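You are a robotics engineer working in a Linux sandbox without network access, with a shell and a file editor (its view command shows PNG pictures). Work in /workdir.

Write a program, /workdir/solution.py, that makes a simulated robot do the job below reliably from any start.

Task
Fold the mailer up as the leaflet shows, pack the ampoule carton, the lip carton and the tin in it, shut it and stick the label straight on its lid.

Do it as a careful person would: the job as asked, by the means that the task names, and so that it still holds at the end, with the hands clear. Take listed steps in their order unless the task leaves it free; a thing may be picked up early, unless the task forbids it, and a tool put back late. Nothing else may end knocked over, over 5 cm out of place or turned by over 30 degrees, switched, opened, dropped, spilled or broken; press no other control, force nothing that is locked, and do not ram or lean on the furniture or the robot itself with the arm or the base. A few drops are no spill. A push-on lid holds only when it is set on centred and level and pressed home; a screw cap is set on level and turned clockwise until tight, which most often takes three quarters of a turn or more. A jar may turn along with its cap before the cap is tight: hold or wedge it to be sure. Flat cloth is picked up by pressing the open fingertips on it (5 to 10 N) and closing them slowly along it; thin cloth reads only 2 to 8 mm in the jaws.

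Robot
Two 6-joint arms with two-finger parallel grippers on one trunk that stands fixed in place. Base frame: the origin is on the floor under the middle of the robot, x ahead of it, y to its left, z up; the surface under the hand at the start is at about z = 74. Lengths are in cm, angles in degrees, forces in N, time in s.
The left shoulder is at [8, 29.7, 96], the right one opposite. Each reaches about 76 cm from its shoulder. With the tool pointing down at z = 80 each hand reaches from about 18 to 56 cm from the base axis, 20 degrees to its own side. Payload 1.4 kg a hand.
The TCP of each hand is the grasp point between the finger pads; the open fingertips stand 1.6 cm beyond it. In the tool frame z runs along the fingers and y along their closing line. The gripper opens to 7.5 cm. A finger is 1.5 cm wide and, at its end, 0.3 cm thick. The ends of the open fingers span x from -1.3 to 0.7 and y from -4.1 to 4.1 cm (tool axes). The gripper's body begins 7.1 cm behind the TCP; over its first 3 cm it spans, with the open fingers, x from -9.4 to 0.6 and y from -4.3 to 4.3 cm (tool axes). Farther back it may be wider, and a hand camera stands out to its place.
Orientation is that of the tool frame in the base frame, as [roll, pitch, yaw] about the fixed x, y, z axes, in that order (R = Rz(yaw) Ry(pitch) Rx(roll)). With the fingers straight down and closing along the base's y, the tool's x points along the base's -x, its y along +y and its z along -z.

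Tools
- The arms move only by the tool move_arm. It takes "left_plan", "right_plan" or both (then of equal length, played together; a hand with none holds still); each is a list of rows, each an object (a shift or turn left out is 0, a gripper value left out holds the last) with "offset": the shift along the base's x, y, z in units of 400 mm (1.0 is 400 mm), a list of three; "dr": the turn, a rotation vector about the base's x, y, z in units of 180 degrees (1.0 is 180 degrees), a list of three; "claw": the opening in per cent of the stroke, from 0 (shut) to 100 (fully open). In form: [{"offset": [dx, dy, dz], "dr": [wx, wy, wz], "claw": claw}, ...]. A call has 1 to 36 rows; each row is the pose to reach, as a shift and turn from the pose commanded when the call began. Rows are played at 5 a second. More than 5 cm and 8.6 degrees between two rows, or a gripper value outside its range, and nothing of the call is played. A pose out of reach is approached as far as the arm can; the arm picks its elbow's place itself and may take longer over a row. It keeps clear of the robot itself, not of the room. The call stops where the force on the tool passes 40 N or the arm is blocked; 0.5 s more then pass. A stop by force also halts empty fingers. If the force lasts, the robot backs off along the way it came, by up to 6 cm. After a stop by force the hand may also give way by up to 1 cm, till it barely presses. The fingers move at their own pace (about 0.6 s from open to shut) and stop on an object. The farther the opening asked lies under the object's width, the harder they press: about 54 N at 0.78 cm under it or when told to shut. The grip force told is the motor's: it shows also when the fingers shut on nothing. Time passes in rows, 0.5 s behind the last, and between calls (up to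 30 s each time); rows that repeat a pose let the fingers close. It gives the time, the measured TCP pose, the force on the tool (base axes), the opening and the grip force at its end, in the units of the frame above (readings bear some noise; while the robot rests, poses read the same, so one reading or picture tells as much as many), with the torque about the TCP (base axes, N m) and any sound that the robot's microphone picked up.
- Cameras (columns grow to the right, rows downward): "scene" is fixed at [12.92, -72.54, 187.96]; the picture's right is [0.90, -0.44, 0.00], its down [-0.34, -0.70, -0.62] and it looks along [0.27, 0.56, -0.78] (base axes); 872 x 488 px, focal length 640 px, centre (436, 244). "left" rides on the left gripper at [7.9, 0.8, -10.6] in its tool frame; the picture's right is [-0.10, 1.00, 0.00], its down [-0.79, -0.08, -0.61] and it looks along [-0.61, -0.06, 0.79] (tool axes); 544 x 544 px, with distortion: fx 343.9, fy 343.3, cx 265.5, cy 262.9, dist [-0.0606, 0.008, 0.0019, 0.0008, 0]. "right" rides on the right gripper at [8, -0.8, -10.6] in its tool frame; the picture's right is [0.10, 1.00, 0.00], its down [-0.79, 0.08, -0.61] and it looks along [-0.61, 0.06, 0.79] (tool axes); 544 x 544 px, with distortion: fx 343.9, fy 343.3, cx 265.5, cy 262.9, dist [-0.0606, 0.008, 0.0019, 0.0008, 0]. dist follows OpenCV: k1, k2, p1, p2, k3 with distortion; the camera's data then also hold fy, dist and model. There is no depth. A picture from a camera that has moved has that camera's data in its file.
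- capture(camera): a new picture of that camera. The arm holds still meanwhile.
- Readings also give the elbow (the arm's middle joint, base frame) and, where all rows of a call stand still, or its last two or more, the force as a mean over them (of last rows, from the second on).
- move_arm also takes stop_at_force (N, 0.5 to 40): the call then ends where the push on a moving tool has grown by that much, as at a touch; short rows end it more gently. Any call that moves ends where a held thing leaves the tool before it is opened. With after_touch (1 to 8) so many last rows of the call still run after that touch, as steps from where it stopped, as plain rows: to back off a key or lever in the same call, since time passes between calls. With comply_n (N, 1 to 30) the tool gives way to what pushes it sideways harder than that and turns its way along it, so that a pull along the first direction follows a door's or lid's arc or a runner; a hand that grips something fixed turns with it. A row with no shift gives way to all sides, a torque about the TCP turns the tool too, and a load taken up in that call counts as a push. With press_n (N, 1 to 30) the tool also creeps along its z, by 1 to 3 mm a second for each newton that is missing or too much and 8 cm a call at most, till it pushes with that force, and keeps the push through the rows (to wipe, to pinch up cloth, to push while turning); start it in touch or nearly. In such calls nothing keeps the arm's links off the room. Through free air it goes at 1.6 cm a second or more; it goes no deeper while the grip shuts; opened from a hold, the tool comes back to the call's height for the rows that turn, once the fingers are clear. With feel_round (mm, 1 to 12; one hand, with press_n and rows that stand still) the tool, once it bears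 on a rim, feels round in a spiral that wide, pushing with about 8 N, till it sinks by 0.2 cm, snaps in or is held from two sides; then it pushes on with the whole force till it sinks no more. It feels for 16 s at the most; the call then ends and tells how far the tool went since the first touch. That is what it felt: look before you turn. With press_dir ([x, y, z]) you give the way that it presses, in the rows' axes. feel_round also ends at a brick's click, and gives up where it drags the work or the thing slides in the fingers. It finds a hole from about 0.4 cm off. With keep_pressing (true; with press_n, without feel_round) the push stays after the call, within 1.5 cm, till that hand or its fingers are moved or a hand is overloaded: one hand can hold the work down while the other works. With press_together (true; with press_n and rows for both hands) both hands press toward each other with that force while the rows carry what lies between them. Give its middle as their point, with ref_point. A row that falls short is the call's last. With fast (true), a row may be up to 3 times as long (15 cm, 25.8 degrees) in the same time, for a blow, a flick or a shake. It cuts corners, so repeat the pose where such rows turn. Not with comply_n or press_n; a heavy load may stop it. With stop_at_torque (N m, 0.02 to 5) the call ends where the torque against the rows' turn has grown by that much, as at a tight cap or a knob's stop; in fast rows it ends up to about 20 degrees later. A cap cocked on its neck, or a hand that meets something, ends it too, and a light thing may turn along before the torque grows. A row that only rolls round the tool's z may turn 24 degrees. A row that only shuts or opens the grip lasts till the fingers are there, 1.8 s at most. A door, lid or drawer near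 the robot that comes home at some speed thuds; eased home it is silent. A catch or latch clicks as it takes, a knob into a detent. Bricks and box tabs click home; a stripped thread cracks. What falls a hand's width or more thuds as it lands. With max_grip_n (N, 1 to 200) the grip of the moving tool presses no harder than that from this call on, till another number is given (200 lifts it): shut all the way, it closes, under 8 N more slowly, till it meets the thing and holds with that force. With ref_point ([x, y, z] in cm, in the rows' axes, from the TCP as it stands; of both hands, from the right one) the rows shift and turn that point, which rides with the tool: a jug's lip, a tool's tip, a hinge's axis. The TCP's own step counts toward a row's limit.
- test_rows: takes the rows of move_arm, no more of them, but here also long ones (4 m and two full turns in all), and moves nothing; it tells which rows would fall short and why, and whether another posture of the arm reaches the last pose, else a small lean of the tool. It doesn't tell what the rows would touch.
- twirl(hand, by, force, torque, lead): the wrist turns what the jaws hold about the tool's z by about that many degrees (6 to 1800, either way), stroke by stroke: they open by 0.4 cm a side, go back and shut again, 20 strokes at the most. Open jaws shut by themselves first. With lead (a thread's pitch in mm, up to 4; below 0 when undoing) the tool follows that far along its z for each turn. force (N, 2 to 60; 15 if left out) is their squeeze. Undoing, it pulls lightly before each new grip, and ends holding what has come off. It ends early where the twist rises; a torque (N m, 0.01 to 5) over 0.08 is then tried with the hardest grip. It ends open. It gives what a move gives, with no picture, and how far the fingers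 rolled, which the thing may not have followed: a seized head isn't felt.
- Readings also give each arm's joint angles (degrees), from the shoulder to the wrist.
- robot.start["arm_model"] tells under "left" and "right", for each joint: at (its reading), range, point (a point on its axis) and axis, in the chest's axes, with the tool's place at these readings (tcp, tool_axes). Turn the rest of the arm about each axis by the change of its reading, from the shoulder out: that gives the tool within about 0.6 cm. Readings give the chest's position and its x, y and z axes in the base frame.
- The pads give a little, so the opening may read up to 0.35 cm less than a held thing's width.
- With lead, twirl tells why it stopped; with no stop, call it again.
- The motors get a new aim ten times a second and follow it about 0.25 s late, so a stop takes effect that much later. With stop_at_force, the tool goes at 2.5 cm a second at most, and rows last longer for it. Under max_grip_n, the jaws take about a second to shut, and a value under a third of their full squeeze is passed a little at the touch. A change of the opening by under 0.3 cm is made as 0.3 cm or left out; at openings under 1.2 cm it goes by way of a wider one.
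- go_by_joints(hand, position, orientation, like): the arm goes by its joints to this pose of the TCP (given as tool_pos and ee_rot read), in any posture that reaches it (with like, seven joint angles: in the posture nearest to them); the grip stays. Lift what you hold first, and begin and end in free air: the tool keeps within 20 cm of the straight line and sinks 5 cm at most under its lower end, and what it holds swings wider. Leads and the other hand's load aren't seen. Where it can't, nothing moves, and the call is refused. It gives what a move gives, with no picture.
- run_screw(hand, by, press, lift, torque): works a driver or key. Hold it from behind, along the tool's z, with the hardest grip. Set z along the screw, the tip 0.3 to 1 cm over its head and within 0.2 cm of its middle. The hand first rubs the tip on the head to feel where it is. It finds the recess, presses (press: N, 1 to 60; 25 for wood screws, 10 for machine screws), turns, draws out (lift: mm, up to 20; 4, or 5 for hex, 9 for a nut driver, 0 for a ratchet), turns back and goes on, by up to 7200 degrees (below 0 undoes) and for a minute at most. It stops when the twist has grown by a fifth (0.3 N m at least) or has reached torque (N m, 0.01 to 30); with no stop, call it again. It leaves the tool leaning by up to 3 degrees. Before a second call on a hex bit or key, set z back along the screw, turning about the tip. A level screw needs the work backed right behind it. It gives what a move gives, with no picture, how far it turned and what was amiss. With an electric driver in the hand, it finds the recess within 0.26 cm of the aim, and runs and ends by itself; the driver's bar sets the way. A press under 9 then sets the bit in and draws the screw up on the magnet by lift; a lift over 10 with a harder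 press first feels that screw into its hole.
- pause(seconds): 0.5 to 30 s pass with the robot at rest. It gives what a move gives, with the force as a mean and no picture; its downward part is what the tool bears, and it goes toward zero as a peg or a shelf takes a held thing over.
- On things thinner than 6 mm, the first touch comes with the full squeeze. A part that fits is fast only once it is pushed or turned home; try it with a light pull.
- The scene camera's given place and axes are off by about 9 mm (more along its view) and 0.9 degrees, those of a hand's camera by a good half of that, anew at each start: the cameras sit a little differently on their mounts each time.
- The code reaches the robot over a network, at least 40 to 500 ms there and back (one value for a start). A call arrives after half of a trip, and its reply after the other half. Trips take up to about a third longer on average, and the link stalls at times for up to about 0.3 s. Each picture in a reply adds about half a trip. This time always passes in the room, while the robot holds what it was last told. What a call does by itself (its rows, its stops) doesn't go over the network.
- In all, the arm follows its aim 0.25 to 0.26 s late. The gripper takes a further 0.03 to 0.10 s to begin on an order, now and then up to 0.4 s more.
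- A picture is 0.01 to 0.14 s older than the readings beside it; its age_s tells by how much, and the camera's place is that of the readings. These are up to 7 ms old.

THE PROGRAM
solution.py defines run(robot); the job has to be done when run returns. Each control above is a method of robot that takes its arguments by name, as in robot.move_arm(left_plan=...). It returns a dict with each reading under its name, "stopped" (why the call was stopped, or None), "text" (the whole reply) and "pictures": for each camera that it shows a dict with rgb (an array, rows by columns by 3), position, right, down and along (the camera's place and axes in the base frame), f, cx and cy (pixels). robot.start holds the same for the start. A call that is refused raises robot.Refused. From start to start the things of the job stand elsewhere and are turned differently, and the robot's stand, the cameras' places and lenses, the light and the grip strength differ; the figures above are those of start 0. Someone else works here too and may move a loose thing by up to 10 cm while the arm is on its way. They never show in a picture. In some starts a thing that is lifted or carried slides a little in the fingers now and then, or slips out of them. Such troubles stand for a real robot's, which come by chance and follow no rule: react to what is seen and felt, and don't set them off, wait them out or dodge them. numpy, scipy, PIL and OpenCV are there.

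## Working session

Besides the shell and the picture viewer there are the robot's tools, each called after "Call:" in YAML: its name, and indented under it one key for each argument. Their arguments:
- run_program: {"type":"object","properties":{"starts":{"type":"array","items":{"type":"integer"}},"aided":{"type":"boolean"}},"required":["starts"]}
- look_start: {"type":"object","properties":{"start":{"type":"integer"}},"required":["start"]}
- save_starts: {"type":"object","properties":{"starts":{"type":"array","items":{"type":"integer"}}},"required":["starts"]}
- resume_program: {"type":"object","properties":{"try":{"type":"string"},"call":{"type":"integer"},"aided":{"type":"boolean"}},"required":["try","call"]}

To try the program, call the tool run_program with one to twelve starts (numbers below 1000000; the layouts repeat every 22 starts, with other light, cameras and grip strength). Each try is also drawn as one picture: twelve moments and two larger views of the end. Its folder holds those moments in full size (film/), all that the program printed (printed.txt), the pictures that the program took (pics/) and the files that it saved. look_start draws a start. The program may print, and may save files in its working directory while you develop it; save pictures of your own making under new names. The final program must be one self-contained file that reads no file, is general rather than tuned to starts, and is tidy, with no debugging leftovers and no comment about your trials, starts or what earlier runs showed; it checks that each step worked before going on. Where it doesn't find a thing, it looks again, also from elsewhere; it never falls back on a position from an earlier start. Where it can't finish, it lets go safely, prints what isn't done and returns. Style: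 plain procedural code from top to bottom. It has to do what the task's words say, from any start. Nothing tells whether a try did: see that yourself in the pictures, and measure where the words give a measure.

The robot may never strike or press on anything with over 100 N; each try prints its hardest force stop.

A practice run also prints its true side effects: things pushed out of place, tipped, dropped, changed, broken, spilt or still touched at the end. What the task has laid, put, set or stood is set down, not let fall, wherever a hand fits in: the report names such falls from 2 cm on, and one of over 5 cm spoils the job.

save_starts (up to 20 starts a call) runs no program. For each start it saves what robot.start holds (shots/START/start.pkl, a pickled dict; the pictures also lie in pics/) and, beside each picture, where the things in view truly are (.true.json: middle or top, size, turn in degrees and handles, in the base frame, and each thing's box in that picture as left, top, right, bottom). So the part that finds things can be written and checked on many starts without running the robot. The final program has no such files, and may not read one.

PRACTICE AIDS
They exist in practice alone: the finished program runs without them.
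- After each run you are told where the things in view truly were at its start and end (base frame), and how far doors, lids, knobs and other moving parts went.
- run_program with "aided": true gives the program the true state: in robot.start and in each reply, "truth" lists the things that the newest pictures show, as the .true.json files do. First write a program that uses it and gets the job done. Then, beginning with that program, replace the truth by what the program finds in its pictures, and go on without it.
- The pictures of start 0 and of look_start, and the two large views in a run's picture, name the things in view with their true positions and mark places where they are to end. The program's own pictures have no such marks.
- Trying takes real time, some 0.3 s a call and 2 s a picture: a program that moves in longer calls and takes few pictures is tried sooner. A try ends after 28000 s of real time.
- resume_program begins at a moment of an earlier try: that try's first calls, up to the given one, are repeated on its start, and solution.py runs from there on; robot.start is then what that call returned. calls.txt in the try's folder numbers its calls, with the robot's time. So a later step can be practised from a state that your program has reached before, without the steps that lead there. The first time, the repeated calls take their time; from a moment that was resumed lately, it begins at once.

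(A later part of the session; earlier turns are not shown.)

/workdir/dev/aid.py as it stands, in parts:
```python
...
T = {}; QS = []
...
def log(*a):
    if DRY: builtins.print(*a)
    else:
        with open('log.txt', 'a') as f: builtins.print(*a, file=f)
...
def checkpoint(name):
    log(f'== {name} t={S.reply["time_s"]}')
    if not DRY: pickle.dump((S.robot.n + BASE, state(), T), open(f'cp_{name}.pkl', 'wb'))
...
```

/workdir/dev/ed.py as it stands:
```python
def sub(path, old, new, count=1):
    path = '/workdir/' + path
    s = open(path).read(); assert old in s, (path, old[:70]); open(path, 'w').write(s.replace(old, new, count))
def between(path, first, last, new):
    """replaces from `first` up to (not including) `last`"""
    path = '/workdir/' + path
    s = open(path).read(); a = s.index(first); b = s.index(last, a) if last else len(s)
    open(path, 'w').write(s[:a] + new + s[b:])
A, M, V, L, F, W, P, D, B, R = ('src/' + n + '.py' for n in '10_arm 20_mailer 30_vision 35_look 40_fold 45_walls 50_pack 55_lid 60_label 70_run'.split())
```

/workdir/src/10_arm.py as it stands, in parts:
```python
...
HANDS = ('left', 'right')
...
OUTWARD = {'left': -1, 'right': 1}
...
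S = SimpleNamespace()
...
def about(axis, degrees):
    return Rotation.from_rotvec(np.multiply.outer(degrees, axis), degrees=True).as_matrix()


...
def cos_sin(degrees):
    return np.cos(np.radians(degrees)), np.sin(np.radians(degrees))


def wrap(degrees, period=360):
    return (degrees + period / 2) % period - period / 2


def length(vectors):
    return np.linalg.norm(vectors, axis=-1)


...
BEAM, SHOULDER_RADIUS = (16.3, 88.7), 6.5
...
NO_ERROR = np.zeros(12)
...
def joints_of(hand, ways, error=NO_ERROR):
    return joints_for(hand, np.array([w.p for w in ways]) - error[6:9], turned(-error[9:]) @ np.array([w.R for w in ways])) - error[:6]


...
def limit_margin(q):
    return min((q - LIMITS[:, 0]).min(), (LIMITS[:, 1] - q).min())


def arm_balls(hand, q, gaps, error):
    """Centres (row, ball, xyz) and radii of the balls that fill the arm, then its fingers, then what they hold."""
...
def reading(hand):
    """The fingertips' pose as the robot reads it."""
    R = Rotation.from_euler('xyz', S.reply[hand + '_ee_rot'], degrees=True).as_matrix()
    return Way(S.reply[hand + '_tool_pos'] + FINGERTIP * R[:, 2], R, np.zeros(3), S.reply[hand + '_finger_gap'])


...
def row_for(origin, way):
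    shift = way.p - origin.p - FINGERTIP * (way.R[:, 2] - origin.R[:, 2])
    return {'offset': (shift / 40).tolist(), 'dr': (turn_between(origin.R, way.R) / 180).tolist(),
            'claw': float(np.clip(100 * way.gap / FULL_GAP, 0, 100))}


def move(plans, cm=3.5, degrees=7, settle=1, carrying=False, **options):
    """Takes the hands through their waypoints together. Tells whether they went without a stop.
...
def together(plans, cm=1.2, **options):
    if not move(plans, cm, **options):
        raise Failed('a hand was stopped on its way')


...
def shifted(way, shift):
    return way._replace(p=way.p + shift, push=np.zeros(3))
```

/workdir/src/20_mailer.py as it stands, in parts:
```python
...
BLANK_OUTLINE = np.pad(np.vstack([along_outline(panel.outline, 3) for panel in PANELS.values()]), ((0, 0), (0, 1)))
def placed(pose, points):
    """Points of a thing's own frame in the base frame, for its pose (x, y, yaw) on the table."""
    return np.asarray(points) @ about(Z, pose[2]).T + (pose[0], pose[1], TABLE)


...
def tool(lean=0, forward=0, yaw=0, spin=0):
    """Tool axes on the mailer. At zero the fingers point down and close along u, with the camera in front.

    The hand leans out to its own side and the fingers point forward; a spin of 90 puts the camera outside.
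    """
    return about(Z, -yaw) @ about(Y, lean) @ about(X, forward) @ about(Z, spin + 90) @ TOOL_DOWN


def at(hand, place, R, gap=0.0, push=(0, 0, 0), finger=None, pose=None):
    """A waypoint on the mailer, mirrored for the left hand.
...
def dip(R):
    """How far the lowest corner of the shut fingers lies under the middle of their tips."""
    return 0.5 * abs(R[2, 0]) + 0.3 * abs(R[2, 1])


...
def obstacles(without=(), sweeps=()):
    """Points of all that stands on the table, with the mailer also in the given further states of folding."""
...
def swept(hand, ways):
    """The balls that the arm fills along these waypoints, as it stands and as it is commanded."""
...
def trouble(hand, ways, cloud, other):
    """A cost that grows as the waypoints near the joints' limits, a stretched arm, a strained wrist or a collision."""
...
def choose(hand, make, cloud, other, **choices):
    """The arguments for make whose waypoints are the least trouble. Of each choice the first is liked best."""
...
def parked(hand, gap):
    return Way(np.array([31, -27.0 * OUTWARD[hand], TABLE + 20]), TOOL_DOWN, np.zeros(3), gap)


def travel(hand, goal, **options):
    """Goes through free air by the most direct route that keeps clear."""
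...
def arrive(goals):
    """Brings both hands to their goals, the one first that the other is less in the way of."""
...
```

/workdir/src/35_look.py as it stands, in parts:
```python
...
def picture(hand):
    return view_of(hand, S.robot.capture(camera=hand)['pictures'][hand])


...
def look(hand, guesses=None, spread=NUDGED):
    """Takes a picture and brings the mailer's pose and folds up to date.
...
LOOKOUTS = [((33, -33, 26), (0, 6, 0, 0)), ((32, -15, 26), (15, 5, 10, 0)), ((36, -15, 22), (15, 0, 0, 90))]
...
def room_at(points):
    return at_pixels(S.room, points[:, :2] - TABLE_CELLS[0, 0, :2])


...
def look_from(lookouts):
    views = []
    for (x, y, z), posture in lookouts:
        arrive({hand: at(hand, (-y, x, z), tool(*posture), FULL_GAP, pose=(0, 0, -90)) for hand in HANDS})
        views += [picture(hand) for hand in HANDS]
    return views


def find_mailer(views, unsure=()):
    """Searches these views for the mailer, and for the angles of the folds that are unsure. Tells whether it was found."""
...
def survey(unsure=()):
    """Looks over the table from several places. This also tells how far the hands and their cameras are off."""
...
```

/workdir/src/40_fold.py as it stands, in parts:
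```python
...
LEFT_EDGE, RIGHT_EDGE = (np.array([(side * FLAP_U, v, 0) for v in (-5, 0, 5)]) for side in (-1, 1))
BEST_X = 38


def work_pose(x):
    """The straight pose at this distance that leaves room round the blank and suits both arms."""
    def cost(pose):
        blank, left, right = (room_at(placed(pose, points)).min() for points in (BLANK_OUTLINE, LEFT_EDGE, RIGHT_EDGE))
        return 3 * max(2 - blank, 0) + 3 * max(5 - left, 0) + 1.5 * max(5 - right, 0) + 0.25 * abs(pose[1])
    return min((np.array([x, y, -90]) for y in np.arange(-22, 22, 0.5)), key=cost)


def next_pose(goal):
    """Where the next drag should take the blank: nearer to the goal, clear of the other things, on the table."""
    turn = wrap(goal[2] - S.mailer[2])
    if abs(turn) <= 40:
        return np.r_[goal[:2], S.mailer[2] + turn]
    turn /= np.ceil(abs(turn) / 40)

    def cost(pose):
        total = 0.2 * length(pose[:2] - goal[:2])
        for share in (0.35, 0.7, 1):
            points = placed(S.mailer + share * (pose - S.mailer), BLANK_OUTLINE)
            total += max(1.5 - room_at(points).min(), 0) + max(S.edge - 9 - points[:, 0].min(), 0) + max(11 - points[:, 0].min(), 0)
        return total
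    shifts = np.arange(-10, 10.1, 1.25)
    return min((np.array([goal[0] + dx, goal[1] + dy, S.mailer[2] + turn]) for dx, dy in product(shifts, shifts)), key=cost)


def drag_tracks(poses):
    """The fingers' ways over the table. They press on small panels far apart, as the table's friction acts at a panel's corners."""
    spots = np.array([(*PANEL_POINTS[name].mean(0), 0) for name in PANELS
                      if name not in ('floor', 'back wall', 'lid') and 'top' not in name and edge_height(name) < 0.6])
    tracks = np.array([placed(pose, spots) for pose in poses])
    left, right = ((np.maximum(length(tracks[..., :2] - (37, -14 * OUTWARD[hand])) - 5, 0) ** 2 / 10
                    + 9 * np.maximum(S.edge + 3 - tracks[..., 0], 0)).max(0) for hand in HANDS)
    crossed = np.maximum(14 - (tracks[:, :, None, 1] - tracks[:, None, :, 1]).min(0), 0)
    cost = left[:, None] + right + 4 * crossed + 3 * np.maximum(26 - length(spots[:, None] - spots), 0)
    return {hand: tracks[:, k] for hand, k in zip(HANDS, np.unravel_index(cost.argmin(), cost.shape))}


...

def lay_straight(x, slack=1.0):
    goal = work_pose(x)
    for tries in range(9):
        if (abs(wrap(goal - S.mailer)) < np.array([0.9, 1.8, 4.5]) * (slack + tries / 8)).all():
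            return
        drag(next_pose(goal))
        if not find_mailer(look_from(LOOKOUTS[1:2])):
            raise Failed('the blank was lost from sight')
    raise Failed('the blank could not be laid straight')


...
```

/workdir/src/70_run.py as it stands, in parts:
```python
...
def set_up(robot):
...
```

```bash
cd /workdir
python3 - <<'E'
exec(open('/workdir/dev/ed.py').read())
between(F, 'def drag_tracks(poses):', 'def lay_straight(', '''def drag_tracks(pairs, target):
    """The ways of these pairs of corners over the table, by step, pair and hand."""
    return np.array([placed(pose, pairs) for pose in np.linspace(S.mailer, target, 5)])


def awkwardness(tracks):
    reach = np.maximum(length(tracks[..., :2] - [(37, 14), (37, -14)]) - 5, 0) ** 2 / 10
    off_table = np.maximum(max(S.edge + 2.5, 21) - tracks[..., 0], 0)
    blocked = np.maximum(4 - room_at(tracks.reshape(-1, 3)), 0).reshape(reach.shape)
    crossed = np.maximum(12 - (tracks[..., 0, 1] - tracks[..., 1, 1]), 0)
    return (reach + 9 * off_table + 3 * blocked).max(0).sum(1) + 3 * crossed.max(0)


def drag_ways(hand, pair, target, lean, forward, yaw):
    """A shut finger comes down beside the blank, slides into its corner and takes that along."""
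    R, k = tool(lean, forward, yaw), HANDS.index(hand)
    track = drag_tracks(pair, target)[:, k]
    first, last = (placed(pose, pair[k] + 1.1 * np.sign(pair[k])) for pose in (S.mailer, target))
    ahead = np.gradient(track, axis=0) @ about(Z, -90) * (OUTWARD[hand], 1, 0)
    pushes = 2 * ahead / np.maximum(length(ahead), 0.15)[:, None] - 5 * Z
    steps = [(first, 9, 0 * Z), (first, 1.5, 0 * Z), (first, 0, 0 * Z), (first, 0, -5 * Z), (track[0], 0, -5 * Z),
             *((p, 0, push) for p, push in zip(track, pushes)), (track[-1], 0, -5 * Z), (last, 0, -3 * Z), (last, 0.5, 0 * Z)]
    return [at(hand, (0, 0, dip(R) + z), R, push=push, pose=(*p[:2], -90)) for p, z, push in steps]


def drag(target):
    """The hands take the flat blank between two of its inner corners and slide it to the target pose."""
    pair = CORNER_PAIRS[awkwardness(drag_tracks(CORNER_PAIRS, target)).argmin()]
    postures, other = {}, None
    for hand in HANDS:
        postures[hand] = choose(hand, lambda **posture: drag_ways(hand, pair, target, **posture), obstacles(), other,
                                lean=(10, 20, 0, 30), forward=(10, 20, 0, 30, -10), yaw=(0, 20, 40))
        other = swept(hand, drag_ways(hand, pair, target, **postures[hand]))
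    arrive({hand: drag_ways(hand, pair, target, **postures[hand])[0] for hand in HANDS})
    for hand in HANDS:
        look(hand)
    plans = {hand: drag_ways(hand, pair, target, **postures[hand]) for hand in HANDS}
    together({hand: ways[:2] for hand, ways in plans.items()}, 3, settle=0)
    if move({hand: ways[2:] for hand, ways in plans.items()}, 1.0, settle=0):
        S.mailer = target
    together({hand: [shifted(S.aim[hand], 9 * Z)] for hand in HANDS}, 3, settle=0)


''')
sub(F, "BEST_X = 38\n", '''BEST_X = 38
# Inner corners of the blank that face each other, with room for a fingertip of the left and of the right hand.
CORNER_PAIRS = np.array([np.multiply(pair, (side, 1, 1))[::order] for side, order in product((1, -1), (1, -1))
                         for pair in ([(15.8, -6.35, 0), (-15.8, 6.35, 0)], [(9.45, 23.55, 0), (-15.8, -6.35, 0)])])
''')
between(F, 'def next_pose(goal):', 'def drag_tracks(', '''def next_pose(goal):
    """Where the next drag should take the blank: nearer to the goal, clear of the other things, on the table."""
    turn = wrap(goal[2] - S.mailer[2])
    if abs(turn) <= 50:
        return np.r_[goal[:2], S.mailer[2] + turn]
    turn /= np.ceil(abs(turn) / 48)

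    def cost(pose):
        total = 0.2 * length(pose[:2] - goal[:2]) + 0.1 * awkwardness(drag_tracks(CORNER_PAIRS, pose)).min()
        for share in (0.35, 0.7, 1):
            points = placed(S.mailer + share * (pose - S.mailer), BLANK_OUTLINE)
            total += max(1.5 - room_at(points).min(), 0) + max(S.edge - 9 - points[:, 0].min(), 0) + max(11 - points[:, 0].min(), 0)
        return total
    shifts = np.arange(-10, 10.1, 1.25)
    return min((np.array([goal[0] + dx, goal[1] + dy, S.mailer[2] + turn]) for dx, dy in product(shifts, shifts)), key=cost)


''')
sub(F, '''        if not find_mailer(look_from(LOOKOUTS[1:2])):
''', '''        if not find_mailer([picture(hand) for hand in HANDS]) and not find_mailer(look_from(LOOKOUTS[1:2])):
''')
E
cat > dev/probe2.py <<'E'
def probes(robot):
    global VERBOSE
    VERBOSE = 0
    rng = np.random.default_rng(int(abs(robot.start['right_tool_pos'][1]) * 100)); out = []
    P = (0, 0, -90)
    def pose(hand, x, y, z, post, gap): return at(hand, (y, x, z), tool(*post), gap, pose=P)
    def post(): return (rng.uniform(-5, 45), rng.uniform(-8, 28), rng.uniform(-25, 25), rng.choice([0, 45, 90, 90]) + rng.uniform(-5, 5))
    def beam(c, r): return (np.hypot(np.maximum(c[:, 5:, 0] - BEAM[0], 0), np.maximum(c[:, 5:, 2] - BEAM[1], 0)) - r[5:]).min()
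    S.mailer = np.array([40, 0, -90.]); S.edge = 15
    for k in range(22):
        gl, gr = rng.choice([0, 0, 0, 4]), rng.choice([0, 4, 6, 7.4])
        while True:
            lw = pose('left', rng.uniform(34, 46), rng.uniform(0, 8), 6, post(), gl)
            if trouble('left', [lw], obstacles(), None) < 3: break
        together({'right': [parked('right', gr)]}, cm=4); travel('left', lw)
        a, r = arm_balls('left', joints_of('left', [S.sent['left']]), [gl], NO_ERROR); n = 0
        for _ in range(400):
            p, z = post(), rng.choice([3, 6, 6, 9, 14]); d = np.r_[cos_sin(rng.uniform(170, 290)), 0]
            end = lw.p + rng.normal(0, 3, 3) * (1, 1, 0); w = pose('right', 0, 0, z, p, gr)
            cand = [w._replace(p=np.r_[(end + s * d)[:2], w.p[2]]) for s in np.arange(32, -5, -0.3)]
            q = joints_of('right', cand); b, _ = arm_balls('right', q, [gr] * len(q), NO_ERROR)
            room = (length(a[:, :, None] - b[:, None]) - r[:, None] - r).min((1, 2)); j = np.argmax(room < 0)
            if j < 25 or j + 10 > len(q) or limit_margin(q[j - 25:j + 10]) < 2 or beam(b[j - 25:j + 10], r) < 1.5: continue
            ws = [cand[j - 25]._replace(p=cand[j - 25].p - 6 * Y)] + cand[j - 25:j + 10]
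            try: t = robot.test_rows(right_plan=[row_for(S.sent['right'], w) for w in ws])['text']
            except robot.Refused as e: log('refused', e); continue
            out.append((tuple(S.sent['left']), tuple(reading('left')), [tuple(w) for w in ws], t)); n += 1
            if n >= 14: break
        pickle.dump(out, open('probes.pkl', 'wb'))
def run(robot):
    set_up(robot)
    if 'mailer' in T and abs(wrap(T['mailer']['yaw'] + 90)) < 12 and T['mailer']['centre'][0] < 34.5: return probes(robot)
    try:
        survey(); x = max(S.edge + 15.8, 37.3); log('edge', S.edge, 'goal', work_pose(x))
        lay_straight(x); checkpoint('laid')
    except Failed as e: log('FAILED', e)
E
dev/mk dev/probe2.py -d 11 20 10 15 14 4 | cut -c1-220
```

```text
--- start 11
edge 23.299999999999997 goal [ 39.1  -9.5 -90. ]
  choose drag r {'lean': 0, 'forward': 30, 'yaw': 40} cost 12.3 margin 35 q3 115 strain 3 room 0.1 (0.4s) cloud 0.1 ball 42 row 17/19 at [14. 27.  8.] table 5.1 beam 0.6 arm 8.8
== laid t=67.6
PRINT dry ok 67.6 s 21 calls 18 looks
--- start 20
edge 21.9 goal [ 37.7   7.  -90. ]
  choose drag r {'lean': 0, 'forward': -10, 'yaw': 40} cost 26.0 margin 34 q3 105 strain 2 room -0.3 (0.3s) cloud 6.5 ball 22 row 4/15 at [-11. -24.   8.] table 7.1 beam -0.3 arm 19.0
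== laid t=65.4
PRINT dry ok 65.4 s 21 calls 18 looks
--- start 10
edge 17.799999999999997 goal [ 37.3   6.  -90. ]
  choose drag l {'lean': 0, 'forward': -10, 'yaw': 20} cost 115.7 margin 31 q3 105 strain 3 room -3.0 (0.3s) cloud 6.7 ball 26 row 4/19 at [ 18. -20.   2.] table 7.1 beam -2.2
  choose drag r {'lean': 0, 'forward': 10, 'yaw': 40} cost 3.7 margin 37 q3 86 strain 4 room 0.6 (0.4s) cloud 1.1 ball 43 row 17/19 at [-8. 31.  8.] table 8.7 beam 0.6 arm 20.9
== laid t=63.8
PRINT dry ok 63.8 s 21 calls 18 looks
--- start 15
edge 17.0 goal [ 37.3  -3.  -90. ]
== laid t=44.6
PRINT dry ok 44.6 s 16 calls 14 looks
--- start 14
edge 18.299999999999997 goal [ 37.3 -12.  -90. ]
== laid t=36.2
PRINT dry ok 36.2 s 11 calls 10 looks
--- start 4
edge 23.1 goal [ 38.9   1.  -90. ]
== laid t=33.2
PRINT dry ok 33.2 s 11 calls 10 looks
```

```bash
cd /workdir && wc -l src/* dev/*
```

```text
   298 src/10_arm.py
   248 src/20_mailer.py
   250 src/30_vision.py
   232 src/35_look.py
   359 src/40_fold.py
   145 src/45_walls.py
    73 src/50_pack.py
   102 src/55_lid.py
    80 src/60_label.py
    74 src/70_run.py
   144 dev/aid.py
    24 dev/all.py
    34 dev/base.py
     7 dev/box.py
    26 dev/coll.py
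    19 dev/coll0.py
    27 dev/e2.py
    56 dev/e3.py
    32 dev/e_lift.py
     9 dev/ed.py
    74 dev/exp.py
    38 dev/kin.py
    11 dev/lay.py
     3 dev/lg
    16 dev/mk
    12 dev/p1.py
    15 dev/p2.py
    12 dev/p3.py
    15 dev/p4.py
    36 dev/probe2.py
     1 dev/probes.py
    44 dev/pry.py
     9 dev/s1.py
    14 dev/sheet.py
    13 dev/t1.py
     6 dev/t10.py
    24 dev/t11.py
    29 dev/t2.py
    17 dev/t3.py
    21 dev/t4.py
    33 dev/t5.py
    48 dev/t6.py
     8 dev/t7.py
    26 dev/t8.py
    16 dev/t9.py
     6 dev/truthlook.py
    43 dev/vis.py
  2829 total
```

```bash
cd /workdir && cat src/10_arm.py
```

```text
"""Folds the mailer, packs the three goods in it, shuts it and sticks the label on its lid.

Lengths are in cm, angles in degrees and forces in N. Places on the mailer are given as
(u, v, z): u along the floor to the right, v toward the lid, z above the table. A hand's
strokes are written as for the right hand, and mirrored in u for the left.
"""
import re
from collections import namedtuple
from itertools import product
from types import SimpleNamespace

import cv2
import numpy as np
from scipy.optimize import least_squares
from scipy.spatial import cKDTree
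from scipy.spatial.transform import Rotation

HANDS = ('left', 'right')
OTHER = {'left': 'right', 'right': 'left'}
OUTWARD = {'left': -1, 'right': 1}
TABLE = 74.0
X, Y, Z = np.eye(3)
S = SimpleNamespace()


class Failed(Exception):
    """A step that could not be done."""


# ---------------------------------------------------------------- geometry

def about(axis, degrees):
    return Rotation.from_rotvec(np.multiply.outer(degrees, axis), degrees=True).as_matrix()


def turn_between(a, b):
    """The rotation vector, in degrees, that takes orientation a to b."""
    return Rotation.from_matrix(b @ np.swapaxes(a, -1, -2)).as_rotvec(degrees=True)


def turned(vector):
    return Rotation.from_rotvec(vector, degrees=True).as_matrix()


def cos_sin(degrees):
    return np.cos(np.radians(degrees)), np.sin(np.radians(degrees))


def wrap(degrees, period=360):
    return (degrees + period / 2) % period - period / 2


def length(vectors):
    return np.linalg.norm(vectors, axis=-1)


# ---------------------------------------------------------------- the arms

LIMITS = np.array([[-148, 173], [-88, 118], [22, 175], [-88, 88], [2, 178], [-118, 118]], float)
STIFFNESS = np.array([80, 80, 80, 10, 10, 10.0])
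JOINT_FRICTION = np.array([0.3, 0.9, 0.55, 0.45, 0.4, 0.4])
TOOL_DOWN = np.diag([-1.0, 1.0, -1.0])
FINGERTIP = 1.6
WRIST_TO_TIP = np.array([4.4, 0, 16.63 + FINGERTIP])
FULL_GAP = 7.5
BEAM, SHOULDER_RADIUS = (16.3, 88.7), 6.5


def row_of_balls(link, first, last, radius, count):
    return [(link, *centre, radius) for centre in np.linspace(first, last, count)]


# Link (upper arm, forearm, wrist, hand), centre in that link's frame and radius.
ARM_BALLS = np.array(
    row_of_balls(0, (0, 0, 13), (0, 0, 26.4), 4.2, 3)
    + row_of_balls(1, (0, 0, 0), (2.3, 0, 6), 5.5, 2)
    + row_of_balls(1, (4, 0, 7), (21, 0, 5), 3.2, 6)
    + row_of_balls(1, (24.6, 0, 6), (24.6, 0, 6), 4.6, 1)
    + row_of_balls(2, (0.4, 0, 6), (4.5, 0, 2.6), 2.9, 3)
    + row_of_balls(2, (5, 0, 0), (7.2, 0, -1.2), 2.8, 2)
    + row_of_balls(2, (7.5, 0, 1), (7.5, 0, 2.4), 2.6, 2)
    + row_of_balls(3, (-4.4, 0, -19.6), (-4.4, 0, -13.6), 3.0, 3)
    + row_of_balls(3, (-8, -2.9, -10.2), (-0.8, -2.9, -10.2), 1.6, 4)
    + row_of_balls(3, (-8, 2.9, -10.2), (-0.8, 2.9, -10.2), 1.6, 4)
    + row_of_balls(3, (-8, 0, -10.2), (-0.8, 0, -10.2), 1.6, 2)
    + row_of_balls(3, (1, 0, -13.1), (6, 0, -13.1), 1.2, 3)
    + row_of_balls(3, (8.5, 0, -13), (8.5, 0, -13), 2.2, 1))
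# A finger and its link as balls: centre from the fingertip, and radius.
FINGER_BALLS = np.array([(0, 0.15, -0.5, 0.5), (-0.4, 0.3, -2, 0.7), (0, 0.5, -4, 0.7), (-2.3, 0.5, -4, 0.7),
                         (-0.2, 0.8, -6.6, 0.9), (-2.2, 0.8, -6.6, 0.9), (-4.2, 0.8, -6.6, 0.9), (-4.2, 3.1, -8, 0.8)])

NO_LOAD = np.zeros((0, 4))
# An arm's error: the offsets of its six joints, and a shift and a turn of the fingertips in the base frame.
NO_ERROR = np.zeros(12)

# A waypoint: the middle between the fingertips, the tool's axes, the push and the opening.
Way = namedtuple('Way', 'p R push gap')


def shoulder(hand):
    return np.array([6, -30.0 * OUTWARD[hand], 96])


def joints_for(hand, p, R):
    """Joint angles for stacks of fingertip poses; an elbow angle of zero marks those out of reach."""
    side = -OUTWARD[hand]
    wrist = p - R @ WRIST_TO_TIP - shoulder(hand)
    azimuth = np.degrees(np.arctan2(wrist[:, 1], wrist[:, 0]))
    pitch, roll, spin = Rotation.from_matrix(about(Z, -azimuth) @ R @ TOOL_DOWN).as_euler('YXZ', degrees=True).T
    out = length(wrist[:, :2]) - 2 + 7.4 * cos_sin(pitch)[1]
    up = wrist[:, 2] + 7.4 * cos_sin(pitch)[0]
    upper, fore = 26.4, np.hypot(24.5, 6)
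    cosine = (out ** 2 + up ** 2 - upper ** 2 - fore ** 2) / (2 * upper * fore)
    bend = np.arccos(np.clip(cosine, -1, 1))
    second = np.degrees(np.arctan2(out, up) - np.arctan2(fore * np.sin(bend), upper + fore * np.cos(bend)))
    third = np.degrees(bend + np.arctan2(6, 24.5)) - 100 * np.maximum(cosine - 1, 0)
    return np.column_stack([-side * azimuth, second, third, pitch - second - third + 180, 90 + side * roll, side * spin])


def link_frames(hand, q, error):
    """Origins and axes of the upper arm, the forearm, the wrist and the fingertips."""
    side, q = -OUTWARD[hand], q + error[:6]
    swing = about(Z, -side * q[:, 0])
    upper = swing @ about(Y, q[:, 1])
    fore = upper @ about(Y, q[:, 2] - 90)
    wrist = fore @ about(Y, q[:, 3] - 90)
    tool = wrist @ about(X, side * (q[:, 4] - 90)) @ about(Z, side * q[:, 5]) @ TOOL_DOWN
    root = shoulder(hand) + error[6:9] + swing @ [2, 0, 0]
    elbow = root + upper @ [0, 0, 26.4]
    joint = elbow + fore @ [24.5, 0, 6] + wrist @ [0, 0, -7.4]
    return np.stack([root, elbow, joint, joint + tool @ WRIST_TO_TIP], 1), np.stack([upper, fore, wrist, turned(error[9:]) @ tool], 1)


def tip_poses(hand, q, error=NO_ERROR):
    origins, axes = link_frames(hand, q, error)
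    return origins[:, 3], axes[:, 3]


def joints_of(hand, ways, error=NO_ERROR):
    return joints_for(hand, np.array([w.p for w in ways]) - error[6:9], turned(-error[9:]) @ np.array([w.R for w in ways])) - error[:6]


def as_true(hand, way):
    """Where the fingertips truly are when they read like this."""
    p, R = tip_poses(hand, joints_of(hand, [way]), S.error[hand])
    return way._replace(p=p[0], R=R[0])


def as_read(hand, way):
    p, R = tip_poses(hand, joints_of(hand, [way], S.error[hand]))
    return way._replace(p=p[0], R=R[0])


def yielding(hand, q):
    """By how many degrees each joint gives way to one newton at the fingertips, along each axis."""
    here = tip_poses(hand, q)[0]
    levers = np.stack([tip_poses(hand, q + nudge)[0] - here for nudge in 0.01 * np.eye(6)], 1) / np.radians(0.01) / 100
    return np.degrees(levers / STIFFNESS[:, None])


def loaded_joints(hand, ways):
    """The joint angles of the waypoints, and those to command so that the soft joints give their push."""
    q, push = joints_of(hand, ways, S.error[hand]), np.array([w.push for w in ways])
    return q, (q + np.einsum('njk,nk->nj', yielding(hand, q), push) if push.any() else q)


def limit_margin(q):
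    return min((q - LIMITS[:, 0]).min(), (LIMITS[:, 1] - q).min())


def arm_balls(hand, q, gaps, error):
    """Centres (row, ball, xyz) and radii of the balls that fill the arm, then its fingers, then what they hold."""
    origins, axes = link_frames(hand, q, error)
    link = ARM_BALLS[:, 0].astype(int)
    centres = [origins[:, link] + np.einsum('nbij,bj->nbi', axes[:, link], ARM_BALLS[:, 1:4])]
    for side in (-1, 1):
        local = (FINGER_BALLS[:, :3] + np.multiply.outer(gaps, Y / 2)[:, None]) * (1, side, 1)
        centres.append(origins[:, 3:] + np.einsum('nij,nbj->nbi', axes[:, 3], local))
    load = S.load[hand]
    centres.append(origins[:, 3:] + np.einsum('nij,bj->nbi', axes[:, 3], load[:, :3]))
    return np.concatenate(centres, 1), np.r_[ARM_BALLS[:, 4], FINGER_BALLS[:, 3], FINGER_BALLS[:, 3], load[:, 3]]


def between(a, b, share):
    return Way(a.p + share * (b.p - a.p), turned(share * turn_between(a.R, b.R)) @ a.R,
               a.push + share * (b.push - a.push), a.gap + share * (b.gap - a.gap))


def steps_between(a, b, cm, degrees):
    return max(1, int(np.ceil(max(length(b.p - a.p) / cm, length(turn_between(a.R, b.R)) / degrees,
                                  length(b.push - a.push) / 8, abs(b.gap - a.gap) / (1.2 * cm)))))


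def filled(plans, cm, degrees):
    """The hands' waypoints with steps between them, in equal number for each hand."""
    dense = {hand: [ways[0]] for hand, ways in plans.items()}
    for k in range(1, len(next(iter(plans.values())))):
        count = max(steps_between(ways[k - 1], ways[k], cm, degrees) for ways in plans.values())
        for hand, ways in plans.items():
            dense[hand] += [between(ways[k - 1], ways[k], (i + 1) / count) for i in range(count)]
    return dense


# ---------------------------------------------------------------- moving

def reading(hand):
    """The fingertips' pose as the robot reads it."""
    R = Rotation.from_euler('xyz', S.reply[hand + '_ee_rot'], degrees=True).as_matrix()
    return Way(S.reply[hand + '_tool_pos'] + FINGERTIP * R[:, 2], R, np.zeros(3), S.reply[hand + '_finger_gap'])


def felt(hand):
    """The push of the fingertips, from how far the joints lag behind their command."""
    now, sent = joints_of(hand, [reading(hand), S.sent[hand]])
    return np.linalg.lstsq(yielding(hand, now[None])[0], sent - now - S.lead[hand] * JOINT_FRICTION)[0]


def start_from_reading(hand, gap):
    S.sent[hand] = reading(hand)._replace(gap=gap)
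    S.aim[hand], S.lead[hand] = as_true(hand, S.sent[hand]), np.zeros(6)


def commands(hand, ways):
    """Poses to command for these waypoints, ahead of them by the load and by the joints' friction."""
    q = loaded_joints(hand, ways)[1]
    if limit_margin(q[1:]) < -3:
        raise Failed(f'the {hand} hand cannot reach a place')
    leads = [S.lead[hand]]
    for step in np.diff(q, axis=0):
        leads.append(np.clip(leads[-1] + step / 0.25, -1, 1))
    S.lead[hand] = leads[-1]
    q = np.clip(q + np.array(leads) * JOINT_FRICTION, LIMITS[:, 0] + 0.5, LIMITS[:, 1] - 0.5)
    poses = [Way(p, R, np.zeros(3), w.gap) for p, R, w in zip(*tip_poses(hand, q), ways)]
    return [S.sent[hand]] + poses[1:]


def row_for(origin, way):
    shift = way.p - origin.p - FINGERTIP * (way.R[:, 2] - origin.R[:, 2])
    return {'offset': (shift / 40).tolist(), 'dr': (turn_between(origin.R, way.R) / 180).tolist(),
            'claw': float(np.clip(100 * way.gap / FULL_GAP, 0, 100))}


def move(plans, cm=3.5, degrees=7, settle=1, carrying=False, **options):
    """Takes the hands through their waypoints together. Tells whether they went without a stop.

    Card that slides off a finger also stops a call; unless a thing is being carried, the hands then go on.
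    """
    dense = filled({hand: [S.aim[hand], *ways] for hand, ways in plans.items()}, cm, degrees)
    rows = {hand: commands(hand, ways) for hand, ways in dense.items()}
    rows = {hand: ways + ways[-1:] * settle for hand, ways in rows.items()}
    for _ in range(20):
        rows = filled({hand: [S.sent[hand], *ways[1:]] for hand, ways in rows.items()}, 4.6, 8.3)
        S.reply = S.robot.move_arm(**{hand + '_plan': [row_for(ways[0], w) for w in ways[1:37]]
                                      for hand, ways in rows.items()}, **options)
        stopped, fell_short = S.reply['stopped'] or '', 'out of reach' in S.reply['text']
        S.clicks += S.reply['text'].count('click')
        if stopped or fell_short:
            S.wariness += 0.8 * fell_short
            held, aims = dict(S.sent), dict(S.aim)
            for hand in HANDS if stopped else plans:
                start_from_reading(hand, S.sent[hand].gap)
            if carrying or 'left the tool' not in stopped:
                return False
            S.aim.update(aims)
            rows = {hand: ways[int(re.search(r'row (\d+)', stopped)[1]) - 1:] for hand, ways in rows.items()}
            rows = {hand: rows.get(hand, [held[hand]] * len(rows[next(iter(rows))])) for hand in HANDS}
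            continue
        rows = {hand: ways[min(36, len(ways) - 1):] for hand, ways in rows.items()}
        S.sent.update({hand: ways[0] for hand, ways in rows.items()})
        if len(rows[next(iter(rows))]) == 1:
            S.aim.update({hand: ways[-1] for hand, ways in plans.items()})
            return True
    return False


def together(plans, cm=1.2, **options):
    if not move(plans, cm, **options):
        raise Failed('a hand was stopped on its way')


def stroke(hand, ways, cm=1.2, **options):
    together({hand: ways}, cm, **options)


def grip(hand, gap, force=200, wait=0):
    stroke(hand, [S.aim[hand]._replace(gap=gap)], cm=FULL_GAP, settle=1 + round(5 * wait), max_grip_n=force)


def true_up(hand):
    """In free air a hand rests where it is sent. If it does not, a row was cut short, and the command is put right."""
    p, R = tip_poses(hand, joints_of(hand, [reading(hand)]) + S.lead[hand] * JOINT_FRICTION)
    if length(p[0] - S.sent[hand].p) > 0.6 or length(turn_between(R[0], S.sent[hand].R)) > 2.5:
        S.sent[hand] = S.sent[hand]._replace(p=p[0], R=R[0])
        stroke(hand, [S.aim[hand]])


def shifted(way, shift):
    return way._replace(p=way.p + shift, push=np.zeros(3))
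```

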